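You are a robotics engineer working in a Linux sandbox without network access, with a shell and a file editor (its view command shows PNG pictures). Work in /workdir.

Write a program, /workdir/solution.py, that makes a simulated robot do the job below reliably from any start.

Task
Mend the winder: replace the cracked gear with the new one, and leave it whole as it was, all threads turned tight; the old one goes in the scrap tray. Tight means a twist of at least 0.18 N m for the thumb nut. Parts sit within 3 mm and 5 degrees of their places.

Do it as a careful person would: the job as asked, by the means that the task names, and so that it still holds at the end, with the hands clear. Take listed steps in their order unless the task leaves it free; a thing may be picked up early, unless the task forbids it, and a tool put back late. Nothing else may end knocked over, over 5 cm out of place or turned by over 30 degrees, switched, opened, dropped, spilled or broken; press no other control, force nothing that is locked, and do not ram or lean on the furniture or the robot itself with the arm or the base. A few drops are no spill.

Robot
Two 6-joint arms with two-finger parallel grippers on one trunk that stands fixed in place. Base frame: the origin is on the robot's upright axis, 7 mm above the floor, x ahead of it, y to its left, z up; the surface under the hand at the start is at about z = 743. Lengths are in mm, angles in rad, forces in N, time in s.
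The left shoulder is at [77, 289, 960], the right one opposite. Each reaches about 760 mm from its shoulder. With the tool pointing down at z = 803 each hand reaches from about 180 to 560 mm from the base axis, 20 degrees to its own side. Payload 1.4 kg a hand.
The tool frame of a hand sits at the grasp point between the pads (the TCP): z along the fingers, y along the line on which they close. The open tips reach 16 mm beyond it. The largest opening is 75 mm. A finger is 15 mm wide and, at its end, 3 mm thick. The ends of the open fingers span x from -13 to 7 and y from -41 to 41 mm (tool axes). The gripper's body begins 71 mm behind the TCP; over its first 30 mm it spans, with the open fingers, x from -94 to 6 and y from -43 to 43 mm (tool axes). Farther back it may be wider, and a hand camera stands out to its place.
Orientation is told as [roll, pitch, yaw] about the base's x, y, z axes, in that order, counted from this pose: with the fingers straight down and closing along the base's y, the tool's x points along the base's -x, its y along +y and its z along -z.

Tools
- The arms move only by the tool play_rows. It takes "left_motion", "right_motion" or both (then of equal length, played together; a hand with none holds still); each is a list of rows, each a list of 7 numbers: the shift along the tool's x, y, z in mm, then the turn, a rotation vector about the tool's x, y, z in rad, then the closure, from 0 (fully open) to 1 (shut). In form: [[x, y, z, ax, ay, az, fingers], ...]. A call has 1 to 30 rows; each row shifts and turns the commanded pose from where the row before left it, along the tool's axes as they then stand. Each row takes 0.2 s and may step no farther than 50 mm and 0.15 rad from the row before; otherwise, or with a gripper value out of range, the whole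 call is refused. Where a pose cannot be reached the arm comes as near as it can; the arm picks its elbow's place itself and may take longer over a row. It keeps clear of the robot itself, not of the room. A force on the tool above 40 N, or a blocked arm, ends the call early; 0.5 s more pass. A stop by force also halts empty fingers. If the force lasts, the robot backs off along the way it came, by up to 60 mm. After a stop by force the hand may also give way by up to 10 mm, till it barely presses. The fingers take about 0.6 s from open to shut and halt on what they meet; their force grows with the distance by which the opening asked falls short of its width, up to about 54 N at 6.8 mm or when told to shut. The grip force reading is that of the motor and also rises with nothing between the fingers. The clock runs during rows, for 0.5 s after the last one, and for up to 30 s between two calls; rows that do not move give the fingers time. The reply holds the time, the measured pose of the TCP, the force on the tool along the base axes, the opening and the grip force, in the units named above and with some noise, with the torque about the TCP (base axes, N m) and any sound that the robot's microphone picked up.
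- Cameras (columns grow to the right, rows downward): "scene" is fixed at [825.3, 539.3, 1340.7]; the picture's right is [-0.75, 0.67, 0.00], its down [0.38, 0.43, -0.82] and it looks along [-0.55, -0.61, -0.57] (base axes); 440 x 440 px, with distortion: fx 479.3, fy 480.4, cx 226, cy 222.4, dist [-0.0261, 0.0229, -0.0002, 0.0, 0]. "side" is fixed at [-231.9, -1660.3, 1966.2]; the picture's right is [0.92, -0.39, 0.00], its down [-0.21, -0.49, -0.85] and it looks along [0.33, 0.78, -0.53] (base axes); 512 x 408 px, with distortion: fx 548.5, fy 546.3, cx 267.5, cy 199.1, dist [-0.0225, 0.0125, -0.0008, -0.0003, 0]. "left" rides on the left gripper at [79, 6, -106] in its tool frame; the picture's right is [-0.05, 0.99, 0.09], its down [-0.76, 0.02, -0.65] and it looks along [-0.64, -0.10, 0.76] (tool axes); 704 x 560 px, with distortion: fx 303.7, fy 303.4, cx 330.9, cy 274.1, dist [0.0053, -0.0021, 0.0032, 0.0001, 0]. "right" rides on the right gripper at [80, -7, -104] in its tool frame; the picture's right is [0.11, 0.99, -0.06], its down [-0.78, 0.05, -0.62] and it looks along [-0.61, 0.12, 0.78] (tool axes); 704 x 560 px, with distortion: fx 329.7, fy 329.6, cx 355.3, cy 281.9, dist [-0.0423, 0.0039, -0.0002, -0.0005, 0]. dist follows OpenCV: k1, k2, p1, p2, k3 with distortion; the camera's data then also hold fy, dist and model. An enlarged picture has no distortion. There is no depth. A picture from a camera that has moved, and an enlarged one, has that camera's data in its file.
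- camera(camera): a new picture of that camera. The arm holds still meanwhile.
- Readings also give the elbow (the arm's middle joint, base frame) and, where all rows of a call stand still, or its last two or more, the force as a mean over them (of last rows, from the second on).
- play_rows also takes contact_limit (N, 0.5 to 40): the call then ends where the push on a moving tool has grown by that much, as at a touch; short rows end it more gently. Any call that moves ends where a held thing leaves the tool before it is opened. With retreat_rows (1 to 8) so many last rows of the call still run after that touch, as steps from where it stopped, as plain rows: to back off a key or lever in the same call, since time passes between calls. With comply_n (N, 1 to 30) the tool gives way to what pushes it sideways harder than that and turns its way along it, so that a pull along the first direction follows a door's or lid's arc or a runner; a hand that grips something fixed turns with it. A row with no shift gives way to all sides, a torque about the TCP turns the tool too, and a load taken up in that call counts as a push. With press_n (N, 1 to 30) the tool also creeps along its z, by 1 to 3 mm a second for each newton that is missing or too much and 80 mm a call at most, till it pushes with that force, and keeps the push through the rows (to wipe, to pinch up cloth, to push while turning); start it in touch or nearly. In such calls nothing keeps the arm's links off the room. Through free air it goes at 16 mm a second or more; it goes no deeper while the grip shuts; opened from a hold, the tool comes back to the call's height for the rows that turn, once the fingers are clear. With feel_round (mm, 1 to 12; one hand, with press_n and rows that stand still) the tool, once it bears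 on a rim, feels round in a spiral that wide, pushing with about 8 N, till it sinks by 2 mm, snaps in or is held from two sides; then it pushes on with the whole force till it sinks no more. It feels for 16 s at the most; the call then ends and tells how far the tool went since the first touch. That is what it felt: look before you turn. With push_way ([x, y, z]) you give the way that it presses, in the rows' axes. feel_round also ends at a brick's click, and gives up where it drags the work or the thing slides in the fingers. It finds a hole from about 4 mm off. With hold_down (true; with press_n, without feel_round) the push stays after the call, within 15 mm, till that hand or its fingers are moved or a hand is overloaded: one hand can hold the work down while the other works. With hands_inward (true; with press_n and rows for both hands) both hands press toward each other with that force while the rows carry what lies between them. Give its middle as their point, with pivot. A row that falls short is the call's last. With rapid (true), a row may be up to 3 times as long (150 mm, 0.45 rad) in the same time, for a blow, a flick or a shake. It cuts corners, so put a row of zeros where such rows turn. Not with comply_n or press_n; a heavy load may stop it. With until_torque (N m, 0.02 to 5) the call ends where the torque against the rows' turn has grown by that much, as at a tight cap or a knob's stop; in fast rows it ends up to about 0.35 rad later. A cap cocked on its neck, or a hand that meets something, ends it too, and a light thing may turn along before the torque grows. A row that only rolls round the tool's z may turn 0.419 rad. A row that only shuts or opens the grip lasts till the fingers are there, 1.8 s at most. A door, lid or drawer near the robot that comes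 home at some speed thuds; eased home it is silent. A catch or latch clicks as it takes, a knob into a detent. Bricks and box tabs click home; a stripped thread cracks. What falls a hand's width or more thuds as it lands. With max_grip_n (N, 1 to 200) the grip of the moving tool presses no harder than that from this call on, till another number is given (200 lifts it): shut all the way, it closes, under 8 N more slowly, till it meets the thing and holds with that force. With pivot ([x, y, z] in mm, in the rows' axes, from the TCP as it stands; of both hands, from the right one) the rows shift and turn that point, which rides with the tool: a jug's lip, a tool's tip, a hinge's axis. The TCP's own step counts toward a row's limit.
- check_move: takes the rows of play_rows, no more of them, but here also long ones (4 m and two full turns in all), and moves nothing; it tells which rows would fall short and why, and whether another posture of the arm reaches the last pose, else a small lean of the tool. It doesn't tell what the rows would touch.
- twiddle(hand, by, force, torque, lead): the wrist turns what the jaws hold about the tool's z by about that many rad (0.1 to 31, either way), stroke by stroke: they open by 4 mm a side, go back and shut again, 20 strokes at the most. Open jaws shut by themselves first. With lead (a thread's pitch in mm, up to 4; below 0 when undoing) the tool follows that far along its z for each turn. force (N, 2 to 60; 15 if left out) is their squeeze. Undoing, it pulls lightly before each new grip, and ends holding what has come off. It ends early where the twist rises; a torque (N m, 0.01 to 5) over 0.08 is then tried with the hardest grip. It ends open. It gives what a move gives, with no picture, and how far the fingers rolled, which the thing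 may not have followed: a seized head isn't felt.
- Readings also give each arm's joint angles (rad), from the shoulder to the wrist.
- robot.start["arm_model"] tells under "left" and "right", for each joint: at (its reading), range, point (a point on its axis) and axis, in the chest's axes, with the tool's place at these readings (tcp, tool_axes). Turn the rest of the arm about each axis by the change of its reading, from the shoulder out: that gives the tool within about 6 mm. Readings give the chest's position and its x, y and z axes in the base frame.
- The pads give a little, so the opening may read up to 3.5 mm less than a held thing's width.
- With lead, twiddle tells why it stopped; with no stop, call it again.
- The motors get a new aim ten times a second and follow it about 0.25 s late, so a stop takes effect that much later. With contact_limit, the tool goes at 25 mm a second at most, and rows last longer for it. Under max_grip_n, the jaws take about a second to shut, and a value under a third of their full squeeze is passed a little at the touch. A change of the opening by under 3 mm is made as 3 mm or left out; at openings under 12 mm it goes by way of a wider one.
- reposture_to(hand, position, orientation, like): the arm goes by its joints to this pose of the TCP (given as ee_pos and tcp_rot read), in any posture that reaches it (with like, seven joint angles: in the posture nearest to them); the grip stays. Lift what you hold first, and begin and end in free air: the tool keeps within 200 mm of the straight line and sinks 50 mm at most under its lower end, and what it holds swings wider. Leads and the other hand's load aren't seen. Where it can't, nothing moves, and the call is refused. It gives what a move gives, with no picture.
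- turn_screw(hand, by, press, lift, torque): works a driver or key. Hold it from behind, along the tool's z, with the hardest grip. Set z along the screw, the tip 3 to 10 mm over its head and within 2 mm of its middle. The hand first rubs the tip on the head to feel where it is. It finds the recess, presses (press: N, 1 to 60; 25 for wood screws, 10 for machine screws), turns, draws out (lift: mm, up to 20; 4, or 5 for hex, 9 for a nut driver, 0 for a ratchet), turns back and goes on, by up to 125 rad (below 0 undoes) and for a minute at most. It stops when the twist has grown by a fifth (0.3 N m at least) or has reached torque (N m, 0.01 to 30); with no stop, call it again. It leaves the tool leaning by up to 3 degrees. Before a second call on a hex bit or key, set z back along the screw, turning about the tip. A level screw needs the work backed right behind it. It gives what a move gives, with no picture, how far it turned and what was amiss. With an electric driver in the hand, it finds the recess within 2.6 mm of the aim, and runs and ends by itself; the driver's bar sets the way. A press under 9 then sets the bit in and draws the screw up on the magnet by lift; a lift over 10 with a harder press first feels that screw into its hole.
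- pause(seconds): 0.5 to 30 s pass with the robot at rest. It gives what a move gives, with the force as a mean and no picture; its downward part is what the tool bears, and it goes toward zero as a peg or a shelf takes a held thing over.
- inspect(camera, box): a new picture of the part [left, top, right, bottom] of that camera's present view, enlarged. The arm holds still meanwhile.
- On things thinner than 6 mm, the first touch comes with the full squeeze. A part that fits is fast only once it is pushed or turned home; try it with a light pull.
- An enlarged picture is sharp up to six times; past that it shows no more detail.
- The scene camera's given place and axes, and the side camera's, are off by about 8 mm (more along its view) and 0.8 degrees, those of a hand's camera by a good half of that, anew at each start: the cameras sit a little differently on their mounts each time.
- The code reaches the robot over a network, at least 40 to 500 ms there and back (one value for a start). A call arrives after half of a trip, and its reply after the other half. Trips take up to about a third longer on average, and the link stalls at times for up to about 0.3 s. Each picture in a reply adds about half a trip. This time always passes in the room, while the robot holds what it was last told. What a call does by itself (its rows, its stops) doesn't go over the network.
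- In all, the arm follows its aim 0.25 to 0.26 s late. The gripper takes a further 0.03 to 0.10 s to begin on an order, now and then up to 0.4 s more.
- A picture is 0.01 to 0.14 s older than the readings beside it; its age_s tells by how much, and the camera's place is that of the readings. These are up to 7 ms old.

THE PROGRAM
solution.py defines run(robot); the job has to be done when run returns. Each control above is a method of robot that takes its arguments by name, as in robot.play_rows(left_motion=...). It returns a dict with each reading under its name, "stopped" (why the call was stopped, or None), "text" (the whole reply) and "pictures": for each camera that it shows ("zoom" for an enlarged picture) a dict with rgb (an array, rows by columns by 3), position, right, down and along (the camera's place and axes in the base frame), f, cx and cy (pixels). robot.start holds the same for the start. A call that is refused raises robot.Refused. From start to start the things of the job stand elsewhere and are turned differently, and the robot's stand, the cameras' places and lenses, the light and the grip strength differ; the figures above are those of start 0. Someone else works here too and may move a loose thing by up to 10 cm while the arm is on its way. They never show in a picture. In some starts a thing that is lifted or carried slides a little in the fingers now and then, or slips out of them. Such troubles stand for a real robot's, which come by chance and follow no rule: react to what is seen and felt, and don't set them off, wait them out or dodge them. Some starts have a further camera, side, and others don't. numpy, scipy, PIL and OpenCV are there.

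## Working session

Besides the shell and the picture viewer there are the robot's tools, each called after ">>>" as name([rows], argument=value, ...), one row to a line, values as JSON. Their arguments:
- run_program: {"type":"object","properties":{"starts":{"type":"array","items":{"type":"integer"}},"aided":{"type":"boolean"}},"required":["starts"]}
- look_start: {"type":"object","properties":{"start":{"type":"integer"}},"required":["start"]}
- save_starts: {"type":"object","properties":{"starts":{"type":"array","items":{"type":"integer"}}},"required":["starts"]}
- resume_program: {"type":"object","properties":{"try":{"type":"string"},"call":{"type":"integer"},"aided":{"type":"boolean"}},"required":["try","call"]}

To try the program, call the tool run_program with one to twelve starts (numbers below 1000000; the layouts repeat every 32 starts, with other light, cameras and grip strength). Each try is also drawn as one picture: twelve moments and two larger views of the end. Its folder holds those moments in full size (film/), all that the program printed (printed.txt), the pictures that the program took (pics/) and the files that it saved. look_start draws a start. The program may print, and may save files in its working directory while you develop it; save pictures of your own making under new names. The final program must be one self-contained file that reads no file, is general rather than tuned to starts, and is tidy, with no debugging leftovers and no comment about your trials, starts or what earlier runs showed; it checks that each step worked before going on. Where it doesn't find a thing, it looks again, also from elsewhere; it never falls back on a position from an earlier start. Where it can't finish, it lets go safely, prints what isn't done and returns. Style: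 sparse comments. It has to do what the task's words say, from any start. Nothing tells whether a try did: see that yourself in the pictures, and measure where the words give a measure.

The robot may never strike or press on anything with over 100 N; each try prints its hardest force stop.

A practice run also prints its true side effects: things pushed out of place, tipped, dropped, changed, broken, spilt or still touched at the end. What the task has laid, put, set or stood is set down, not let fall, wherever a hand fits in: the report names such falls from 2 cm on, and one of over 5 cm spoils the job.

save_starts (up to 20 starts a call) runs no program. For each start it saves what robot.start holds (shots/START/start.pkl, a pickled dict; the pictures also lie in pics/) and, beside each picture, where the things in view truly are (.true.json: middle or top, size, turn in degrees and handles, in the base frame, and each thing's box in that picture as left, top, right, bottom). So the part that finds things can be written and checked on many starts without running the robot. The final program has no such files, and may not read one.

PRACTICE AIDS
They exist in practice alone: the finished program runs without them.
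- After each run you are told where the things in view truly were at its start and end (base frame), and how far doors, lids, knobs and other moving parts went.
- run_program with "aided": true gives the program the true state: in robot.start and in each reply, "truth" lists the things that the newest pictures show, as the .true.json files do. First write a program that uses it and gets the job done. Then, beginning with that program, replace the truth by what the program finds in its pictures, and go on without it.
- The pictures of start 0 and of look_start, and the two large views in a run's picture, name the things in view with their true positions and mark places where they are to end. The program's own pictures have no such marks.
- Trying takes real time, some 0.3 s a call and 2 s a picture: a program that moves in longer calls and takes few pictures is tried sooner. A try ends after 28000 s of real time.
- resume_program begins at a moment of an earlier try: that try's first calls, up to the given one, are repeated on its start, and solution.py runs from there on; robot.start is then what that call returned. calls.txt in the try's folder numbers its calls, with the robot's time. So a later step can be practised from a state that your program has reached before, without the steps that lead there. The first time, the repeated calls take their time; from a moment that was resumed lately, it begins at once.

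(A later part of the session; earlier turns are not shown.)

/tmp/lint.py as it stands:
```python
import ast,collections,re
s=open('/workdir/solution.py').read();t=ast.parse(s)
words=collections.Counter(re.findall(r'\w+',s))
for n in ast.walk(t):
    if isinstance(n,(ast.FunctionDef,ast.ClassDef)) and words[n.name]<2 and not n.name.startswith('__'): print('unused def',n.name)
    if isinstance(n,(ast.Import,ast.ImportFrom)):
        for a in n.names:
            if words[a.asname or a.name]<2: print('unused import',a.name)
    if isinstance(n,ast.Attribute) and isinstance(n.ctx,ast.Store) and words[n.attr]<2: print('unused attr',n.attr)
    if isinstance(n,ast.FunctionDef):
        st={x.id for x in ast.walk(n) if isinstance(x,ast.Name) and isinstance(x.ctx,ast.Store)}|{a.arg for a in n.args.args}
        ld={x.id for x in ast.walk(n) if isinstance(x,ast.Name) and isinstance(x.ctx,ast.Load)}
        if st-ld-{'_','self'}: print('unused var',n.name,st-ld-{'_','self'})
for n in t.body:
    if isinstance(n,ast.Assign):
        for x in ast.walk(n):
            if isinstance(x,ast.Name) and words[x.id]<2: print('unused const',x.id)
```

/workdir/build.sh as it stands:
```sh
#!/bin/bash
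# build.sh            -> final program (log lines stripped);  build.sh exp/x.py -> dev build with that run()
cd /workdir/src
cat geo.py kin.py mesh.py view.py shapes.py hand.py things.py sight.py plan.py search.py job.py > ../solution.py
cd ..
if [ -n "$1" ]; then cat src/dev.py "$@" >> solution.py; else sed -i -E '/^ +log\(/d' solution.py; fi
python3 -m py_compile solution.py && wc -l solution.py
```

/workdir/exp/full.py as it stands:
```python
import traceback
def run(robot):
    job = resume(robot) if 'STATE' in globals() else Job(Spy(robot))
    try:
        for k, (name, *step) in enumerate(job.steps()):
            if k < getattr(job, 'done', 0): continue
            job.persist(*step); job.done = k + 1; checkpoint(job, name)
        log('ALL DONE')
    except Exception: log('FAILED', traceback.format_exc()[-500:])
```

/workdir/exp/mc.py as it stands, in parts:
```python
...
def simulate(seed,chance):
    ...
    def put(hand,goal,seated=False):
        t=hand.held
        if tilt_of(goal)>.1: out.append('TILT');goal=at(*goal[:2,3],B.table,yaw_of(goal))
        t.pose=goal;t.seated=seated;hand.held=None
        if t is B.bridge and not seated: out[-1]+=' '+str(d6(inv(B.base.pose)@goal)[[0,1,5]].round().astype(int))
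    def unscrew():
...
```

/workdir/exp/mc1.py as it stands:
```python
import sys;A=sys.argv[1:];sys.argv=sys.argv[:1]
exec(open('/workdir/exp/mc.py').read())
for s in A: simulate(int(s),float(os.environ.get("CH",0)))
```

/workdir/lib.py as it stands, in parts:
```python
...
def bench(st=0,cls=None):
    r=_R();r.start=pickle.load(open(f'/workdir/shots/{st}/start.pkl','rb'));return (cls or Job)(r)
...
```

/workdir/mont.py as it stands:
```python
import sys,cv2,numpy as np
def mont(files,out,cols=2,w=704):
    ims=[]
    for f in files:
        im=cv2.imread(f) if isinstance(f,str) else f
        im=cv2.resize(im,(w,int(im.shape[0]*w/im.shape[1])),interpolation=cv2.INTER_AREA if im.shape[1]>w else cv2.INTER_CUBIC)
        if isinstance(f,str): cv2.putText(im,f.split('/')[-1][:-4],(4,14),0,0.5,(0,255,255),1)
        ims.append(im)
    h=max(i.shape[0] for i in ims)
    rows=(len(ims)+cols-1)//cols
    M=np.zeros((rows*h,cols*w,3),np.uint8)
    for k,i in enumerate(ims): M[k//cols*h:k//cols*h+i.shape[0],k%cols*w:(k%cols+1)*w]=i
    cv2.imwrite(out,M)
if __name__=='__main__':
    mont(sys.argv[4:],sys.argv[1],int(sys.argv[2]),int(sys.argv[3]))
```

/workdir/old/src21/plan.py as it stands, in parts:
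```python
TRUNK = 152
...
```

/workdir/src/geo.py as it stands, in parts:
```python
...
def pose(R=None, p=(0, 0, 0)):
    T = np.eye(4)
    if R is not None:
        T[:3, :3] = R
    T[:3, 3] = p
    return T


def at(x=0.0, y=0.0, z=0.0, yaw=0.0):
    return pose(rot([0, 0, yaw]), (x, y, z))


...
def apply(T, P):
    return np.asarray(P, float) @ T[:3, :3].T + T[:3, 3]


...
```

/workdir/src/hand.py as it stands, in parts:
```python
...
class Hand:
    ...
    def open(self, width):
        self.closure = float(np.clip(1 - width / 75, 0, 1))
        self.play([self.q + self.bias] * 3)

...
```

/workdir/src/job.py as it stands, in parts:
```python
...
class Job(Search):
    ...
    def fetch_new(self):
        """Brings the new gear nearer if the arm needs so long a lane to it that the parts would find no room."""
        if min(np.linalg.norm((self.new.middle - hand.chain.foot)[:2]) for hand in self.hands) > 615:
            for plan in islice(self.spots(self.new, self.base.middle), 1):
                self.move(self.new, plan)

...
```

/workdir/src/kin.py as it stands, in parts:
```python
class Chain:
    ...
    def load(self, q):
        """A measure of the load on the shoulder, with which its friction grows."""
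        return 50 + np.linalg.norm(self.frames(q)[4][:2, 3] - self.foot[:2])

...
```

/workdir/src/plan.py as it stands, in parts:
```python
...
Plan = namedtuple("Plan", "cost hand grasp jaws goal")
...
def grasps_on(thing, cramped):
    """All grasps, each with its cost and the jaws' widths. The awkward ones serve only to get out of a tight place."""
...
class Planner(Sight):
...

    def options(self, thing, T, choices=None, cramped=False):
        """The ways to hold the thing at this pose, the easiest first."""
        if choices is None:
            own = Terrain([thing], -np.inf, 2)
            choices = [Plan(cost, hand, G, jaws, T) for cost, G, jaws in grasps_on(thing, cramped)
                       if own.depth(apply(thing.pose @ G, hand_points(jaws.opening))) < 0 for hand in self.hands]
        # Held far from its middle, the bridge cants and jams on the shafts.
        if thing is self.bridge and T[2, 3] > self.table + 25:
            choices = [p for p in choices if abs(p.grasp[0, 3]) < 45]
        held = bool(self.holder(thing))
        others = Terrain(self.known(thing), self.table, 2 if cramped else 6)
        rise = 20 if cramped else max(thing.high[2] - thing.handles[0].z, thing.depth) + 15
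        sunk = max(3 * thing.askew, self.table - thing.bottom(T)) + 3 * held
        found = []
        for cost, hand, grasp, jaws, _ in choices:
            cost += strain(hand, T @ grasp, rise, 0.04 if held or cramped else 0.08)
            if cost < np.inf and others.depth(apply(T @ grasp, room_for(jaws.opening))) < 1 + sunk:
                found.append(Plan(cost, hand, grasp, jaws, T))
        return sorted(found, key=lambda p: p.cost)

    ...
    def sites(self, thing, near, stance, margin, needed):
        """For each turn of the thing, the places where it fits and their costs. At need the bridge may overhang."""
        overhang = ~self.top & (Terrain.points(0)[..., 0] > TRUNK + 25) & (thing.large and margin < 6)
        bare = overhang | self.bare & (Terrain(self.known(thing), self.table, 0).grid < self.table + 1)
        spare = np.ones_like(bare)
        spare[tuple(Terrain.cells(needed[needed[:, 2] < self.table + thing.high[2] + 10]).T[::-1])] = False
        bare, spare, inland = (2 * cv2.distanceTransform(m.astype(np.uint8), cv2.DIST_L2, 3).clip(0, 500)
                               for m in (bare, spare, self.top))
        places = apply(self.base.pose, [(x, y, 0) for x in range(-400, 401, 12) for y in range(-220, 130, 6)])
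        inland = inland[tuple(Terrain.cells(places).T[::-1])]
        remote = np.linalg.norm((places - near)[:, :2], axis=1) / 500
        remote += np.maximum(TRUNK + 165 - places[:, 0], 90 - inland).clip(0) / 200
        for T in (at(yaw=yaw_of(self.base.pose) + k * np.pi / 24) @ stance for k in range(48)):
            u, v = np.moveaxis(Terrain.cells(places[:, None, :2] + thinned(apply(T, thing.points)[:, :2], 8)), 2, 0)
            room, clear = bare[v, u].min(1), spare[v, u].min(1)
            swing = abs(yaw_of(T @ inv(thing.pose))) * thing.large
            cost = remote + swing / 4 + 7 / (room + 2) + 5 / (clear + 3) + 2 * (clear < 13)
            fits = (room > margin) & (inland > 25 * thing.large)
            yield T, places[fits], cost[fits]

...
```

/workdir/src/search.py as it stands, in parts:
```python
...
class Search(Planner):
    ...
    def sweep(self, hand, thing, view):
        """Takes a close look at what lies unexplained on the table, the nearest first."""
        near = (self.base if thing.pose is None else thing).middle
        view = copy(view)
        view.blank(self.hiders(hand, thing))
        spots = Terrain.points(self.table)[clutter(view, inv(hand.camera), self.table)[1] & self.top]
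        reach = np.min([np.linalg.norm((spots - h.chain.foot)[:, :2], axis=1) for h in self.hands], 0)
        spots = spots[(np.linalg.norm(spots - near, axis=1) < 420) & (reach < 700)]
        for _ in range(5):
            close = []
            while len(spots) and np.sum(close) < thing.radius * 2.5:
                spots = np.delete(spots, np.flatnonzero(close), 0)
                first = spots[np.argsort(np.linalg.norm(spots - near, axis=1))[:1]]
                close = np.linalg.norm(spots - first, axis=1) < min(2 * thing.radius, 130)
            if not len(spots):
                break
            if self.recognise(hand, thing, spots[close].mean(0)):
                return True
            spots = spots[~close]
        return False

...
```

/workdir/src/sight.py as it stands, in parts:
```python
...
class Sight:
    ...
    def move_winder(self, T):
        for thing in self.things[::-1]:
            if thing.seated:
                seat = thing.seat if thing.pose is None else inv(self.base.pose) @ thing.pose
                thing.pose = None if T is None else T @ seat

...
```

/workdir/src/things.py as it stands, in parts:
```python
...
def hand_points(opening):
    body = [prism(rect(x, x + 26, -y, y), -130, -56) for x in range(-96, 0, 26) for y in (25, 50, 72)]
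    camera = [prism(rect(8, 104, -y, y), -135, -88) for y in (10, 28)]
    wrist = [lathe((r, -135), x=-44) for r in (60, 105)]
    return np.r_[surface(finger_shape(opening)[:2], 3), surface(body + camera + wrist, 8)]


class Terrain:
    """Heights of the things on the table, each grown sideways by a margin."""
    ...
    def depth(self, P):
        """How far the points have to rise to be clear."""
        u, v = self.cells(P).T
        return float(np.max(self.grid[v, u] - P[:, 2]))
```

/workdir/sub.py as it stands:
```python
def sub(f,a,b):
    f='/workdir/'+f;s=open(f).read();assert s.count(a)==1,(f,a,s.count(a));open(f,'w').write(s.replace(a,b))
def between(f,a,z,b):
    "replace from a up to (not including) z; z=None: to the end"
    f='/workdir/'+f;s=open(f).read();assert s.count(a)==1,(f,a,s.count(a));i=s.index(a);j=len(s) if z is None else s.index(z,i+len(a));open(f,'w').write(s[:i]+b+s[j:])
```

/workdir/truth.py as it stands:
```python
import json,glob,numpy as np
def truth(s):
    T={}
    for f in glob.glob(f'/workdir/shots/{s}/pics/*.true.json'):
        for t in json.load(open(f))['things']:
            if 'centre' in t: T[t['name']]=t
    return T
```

View /workdir/runs/043_start1018/film.png

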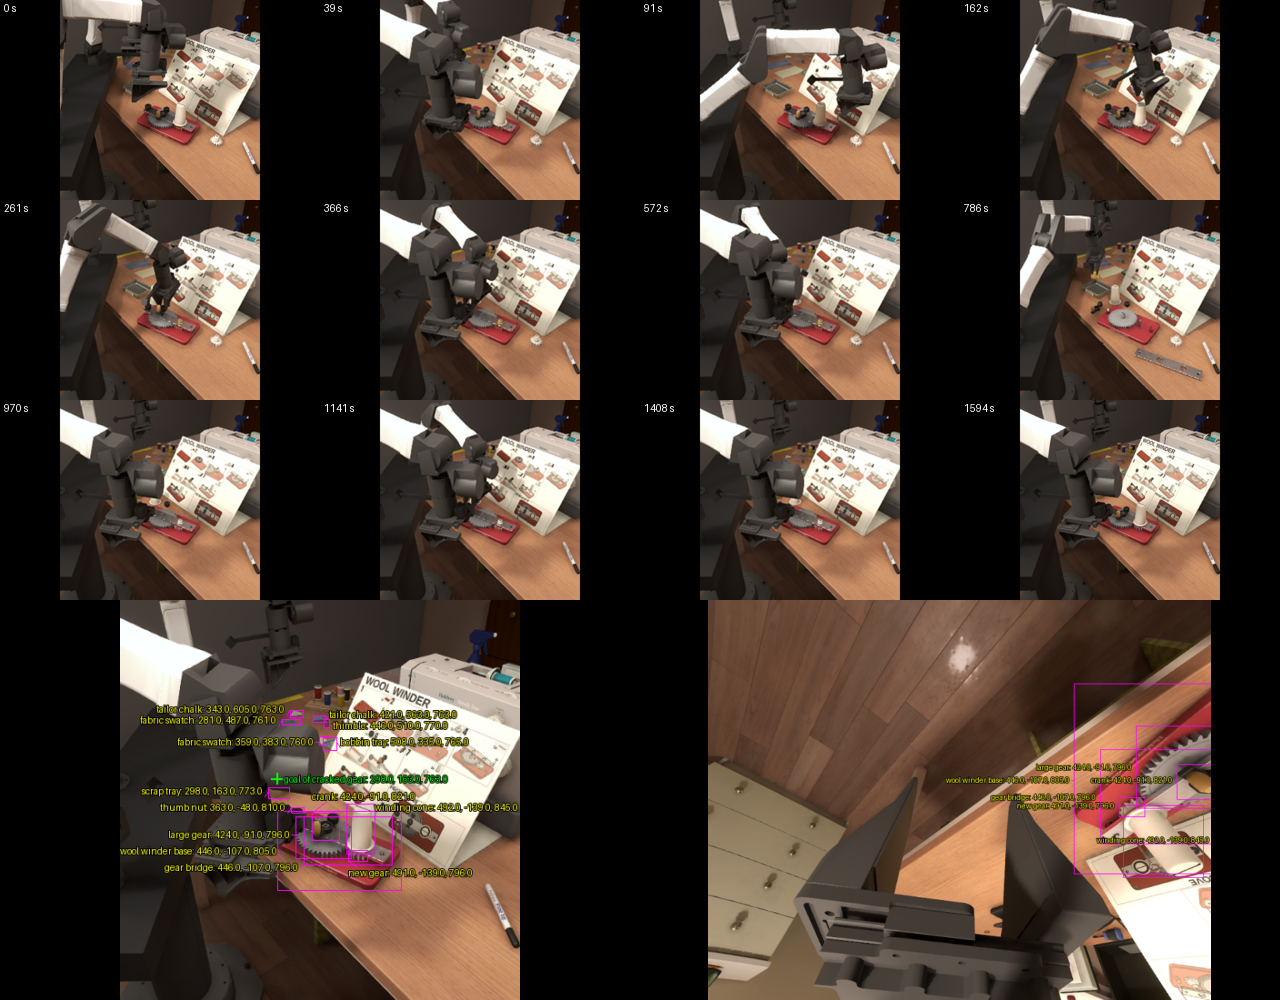

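```bash
cd /workdir && ./py mont.py /tmp/m.png 3 550 /tmp/mc4.png /tmp/mc61.png /tmp/mc73.png; ls /tmp/lint.py; cp /tmp/lint.py lint.py; ls shots | head -3
```

```text
/tmp/lint.py
0
1
10
```

View /tmp/m.png

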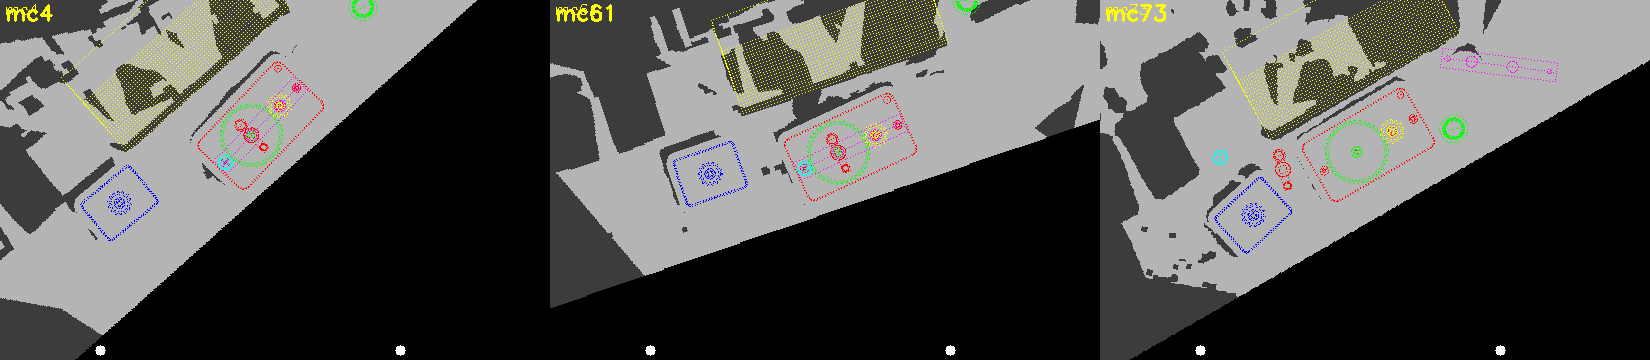

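```bash
cd /workdir && cat > /tmp/reach.py <<'E'
from lib import *
B=bench(0);B.move_winder(at(900,0,748));print(B.hands[0].chain.foot,B.hands[0].chain.low,B.hands[0].chain.high)
for t in B.things: t.seated=False
for th in [(B.nut,B.crank),(B.cone,B.new)][int(sys.argv[1])]:
    print(th.name);th.pose=at(400,0,748)
    own=Terrain([th],-np.inf,2);ch=[Plan(c,B.hands[0],G,j,0) for c,G,j in grasps_on(th,True) if own.depth(apply(th.pose@G,hand_points(j.opening)))<0]
    ok=lambda x,y:bool(B.options(th,at(x,y,748,0.7),ch,True))
    out=[]
    for y in (0,80,160,240,320,400,480):
        a,b=150,330
        while b-a>4:
            m=(a+b)/2
            if ok(m,y): b=m
            else: a=m
        out.append((y,int(b)))
    a,b=500,850
    while b-a>5:
        m=(a+b)/2
        if ok(m,300): a=m
        else: b=m
    print(out,'far',a-B.hands[0].chain.foot[0]);th.pose=at(900,0,748)
E
(./py /tmp/reach.py 0 > /tmp/t0.txt 2>&1 &  ./py /tmp/reach.py 1 > /tmp/t1.txt 2>&1; wait); cat /tmp/t0.txt /tmp/t1.txt | head -30
```

```text
[ 60.1 300.1 959.9] [-3.02 -3.11 -0.21 -2.87 -1.54 -2.06] [2.58 0.49 2.81 0.21 1.54 2.06]
thumb nut
[(0, 197), (80, 197), (160, 197), (240, 197), (320, 197), (400, 197), (480, 197)] far 680.525
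crank
[(0, 152), (80, 152), (160, 152), (240, 152), (320, 152), (400, 152), (480, 152)] far 669.5875
[ 60.1 300.1 959.9] [-3.02 -3.11 -0.21 -2.87 -1.54 -2.06] [2.58 0.49 2.81 0.21 1.54 2.06]
cone
[(0, 175), (80, 175), (160, 175), (240, 175), (320, 175), (400, 175), (480, 175)] far 688.728125
new gear
[(0, 175), (80, 175), (160, 175), (240, 175), (320, 175), (400, 175), (480, 175)] far 691.4625
```

```bash
cd /workdir && cat > /tmp/parked.py <<'E'
from lib import *
R={}
for d in sorted(glob.glob('runs/03[79]_*')+glob.glob('runs/04[02]_*')):
    F=sorted(glob.glob(d+'/ck_*.pkl'),key=lambda f:int(f.split('_')[-1][:-4]))
    if len(F)<6: continue
    c=pickle.load(open(F[5],'rb'));feet=[x['foot'] for x in c['chains']]
    for n in ('cone','crank','thumb nut','bridge','new gear'):
        p=c['things'][n][0][:3,3];R.setdefault(n,[]).append((p[0],min(np.linalg.norm((p-f)[:2]) for f in feet)))
for n,v in R.items():
    v=np.array(v).round().astype(int);print(n,len(v),'x',np.sort(v[:,0])[:14],'r',np.sort(v[:,1])[-12:])
E
./py /tmp/parked.py
```

```text
cone 45 x [286 286 288 294 307 318 328 328 330 343 349 386 387 387] r [576 602 603 605 606 613 621 621 621 635 654 658]
crank 45 x [252 288 294 295 296 300 306 309 310 310 311 313 314 315] r [479 482 487 492 494 500 504 527 552 589 655 662]
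thumb nut 45 x [244 244 246 250 250 251 251 252 253 269 272 274 274 275] r [403 411 412 414 418 422 425 428 434 435 442 461]
bridge 45 x [270 301 301 305 309 314 316 319 322 328 329 329 343 383] r [505 510 512 512 519 520 530 532 534 542 559 571]
new gear 45 x [352 365 412 413 481 484 485 486 519 519 520 533 536 538] r [595 595 602 609 610 610 610 611 611 611 612 613]
```

```bash
cd /workdir && cat > /tmp/e.py <<'E'
from sub import *
sub('src/plan.py','''        remote += np.maximum(TRUNK + 165 - places[:, 0], 90 - inland).clip(0) / 200
''','''        remote += np.max([self.stretch(places) - 585, TRUNK + 165 - places[:, 0], 45 - inland / 2], 0).clip(0) / 90
''')
sub('src/plan.py','''    def options(self, thing, T, choices=None, cramped=False):
''','''    def stretch(self, points):
        """How far the nearer arm has to reach."""
        return np.min([np.linalg.norm((points - hand.chain.foot)[..., :2], axis=-1) for hand in self.hands], 0)

    def options(self, thing, T, choices=None, cramped=False):
''')
sub('src/search.py','''        reach = np.min([np.linalg.norm((spots - h.chain.foot)[:, :2], axis=1) for h in self.hands], 0)
        spots = spots[(np.linalg.norm(spots - near, axis=1) < 420) & (reach < 700)]
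''','''        spots = spots[(np.linalg.norm(spots - near, axis=1) < 420) & (self.stretch(spots) < 700)]
''')
sub('src/job.py','''        if min(np.linalg.norm((self.new.middle - hand.chain.foot)[:2]) for hand in self.hands) > 615:
''','''        if self.stretch(self.new.middle) > 615:
''')
sub('exp/mc.py','''        if t is B.bridge and not seated:''','''        if not seated and t is not B.old: out[-1]+=f' P{t.name[:2]}:{goal[0,3]:.0f}:{B.stretch(goal[:3,3]):.0f}'
        if t is B.bridge and not seated:''')
E
./py /tmp/e.py; (timeout 560 ./py exp/mc.py x 0 60 0.35 > /tmp/mcA.txt 2>&1 & timeout 560 ./py exp/mc.py x 60 120 0.35 > /tmp/mcB.txt 2>&1; wait); cat /tmp/mcA.txt /tmp/mcB.txt | wc -l; grep -h '!!!\|Error' /tmp/mcA.txt /tmp/mcB.txt | awk '{print $1,$2, substr($0,length($0)-130)}' | head -30; grep -ho "Pth:[0-9]*" /tmp/mc[AB].txt | cut -d: -f2 | sort -n | head -20 | xargs;  grep -ho "Pco:[0-9:]*" /tmp/mc[AB].txt | cut -d: -f3 | sort -n | tail -14 | xargs
```

```text
50
61 s2 4 | new g r17 | bridg r9 | thumb l17 | stroke r 3.2 | MOVE crank | crank l26 | MOVE cone | !!!there is no room to move the cone t35
69 s27 ] | crack l26 | new g r17 | bridg r34 | thumb l26 | stroke l 3.2 | crank l17 | MOVE cone | !!!there is no room to move the cone t40
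286 286 287 288 305 310 312 318 321 336 342 343 344 346 349 357 359 365 368 377
529 532 533 536 539 542 552 553 574 586 600 601 604 607
```

```bash
cd /workdir && grep -h '^61 \|^69 ' /tmp/mcB.txt | cut -c1-330; ./py mont.py /tmp/m.png 2 550 /tmp/mc61.png /tmp/mc69.png; ./build.sh exp/full.py; cp -r src old/src40
```

```text
61 s2 [372, 516] | cone r34 Pco:659:601 | crank l26 Pcr:483:475 | stroke r 3.2 Pth:359:388 | bridg r9 Pbr:540:486 [284 -52   8] | crack r34 | new g r17 | bridg r9 | thumb l17 | stroke r 3.2 | MOVE crank | crank l26 | MOVE cone | !!!there is no room to move the cone t35
69 s27 [302, 658] | new g r43*21 Pne:325:336 | cone r34 Pco:667:607 | crank l17 Pcr:338:281 | stroke l 3.2 Pth:457:418 | bridg r34 Pbr:639:589 [248  14  30] | crack l26 | new g r17 | bridg r34 | thumb l26 | stroke l 3.2 | crank l17 | MOVE cone | !!!there is no room to move the cone t40
2182 solution.py
```

View /tmp/m.png

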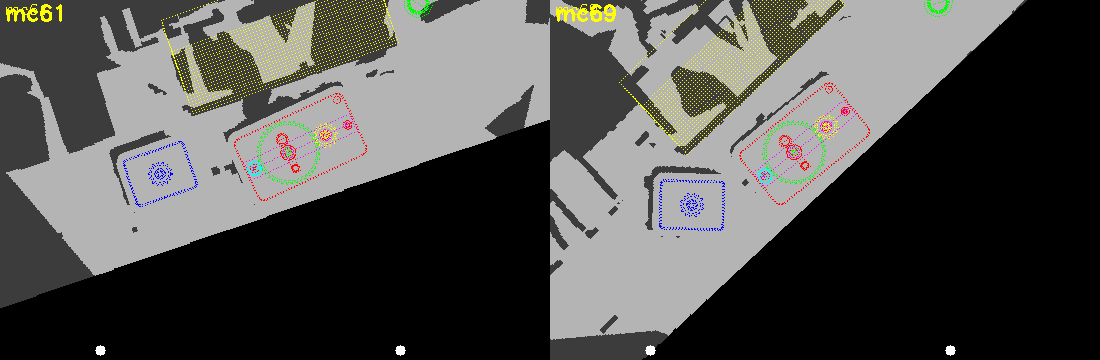

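```bash
cd /workdir && sed -i 's/self.stretch(places) - 585/self.stretch(places) - 560/' src/plan.py && (timeout 400 ./py exp/mc.py x 28 60 0.35 > /tmp/mcA.txt 2>&1 & timeout 400 ./py exp/mc.py x 60 120 0.35 > /tmp/mcB.txt 2>&1; wait); cat /tmp/mcA.txt /tmp/mcB.txt | wc -l; grep -h '!!!\|Error' /tmp/mcA.txt /tmp/mcB.txt | cut -c1-330; ./build.sh exp/full.py; rm -r old/src40; cp -r src old/src40; cat sum.sh
```

```text
32
28 s4 [270, 522] | cone r43 Pco:688:628 | crank r17 Pcr:263:308 | stroke l 3.2 Pth:406:384 | bridg r9 Pbr:549:491 [260 -64   0] | crack r17 | MOVE new g | new g r34 | bridg r9 | thumb l9 | stroke l 3.2 | crank r17 | MOVE cone | !!!there is no room to move the cone t30
2182 solution.py
#!/bin/bash
# sum.sh run : one short report per start
for d in /workdir/runs/$(printf %03d $1)_*; do echo "== $(basename $d): $(grep CHECKPOINT $d/log.txt | tail -1 | cut -c1-80)"; grep -E "MISHAP|ALL DONE|upright" $d/log.txt | cut -c1-120 | head -${2:-8}; grep FAILED $d/log.txt | tail -c 130; done
```

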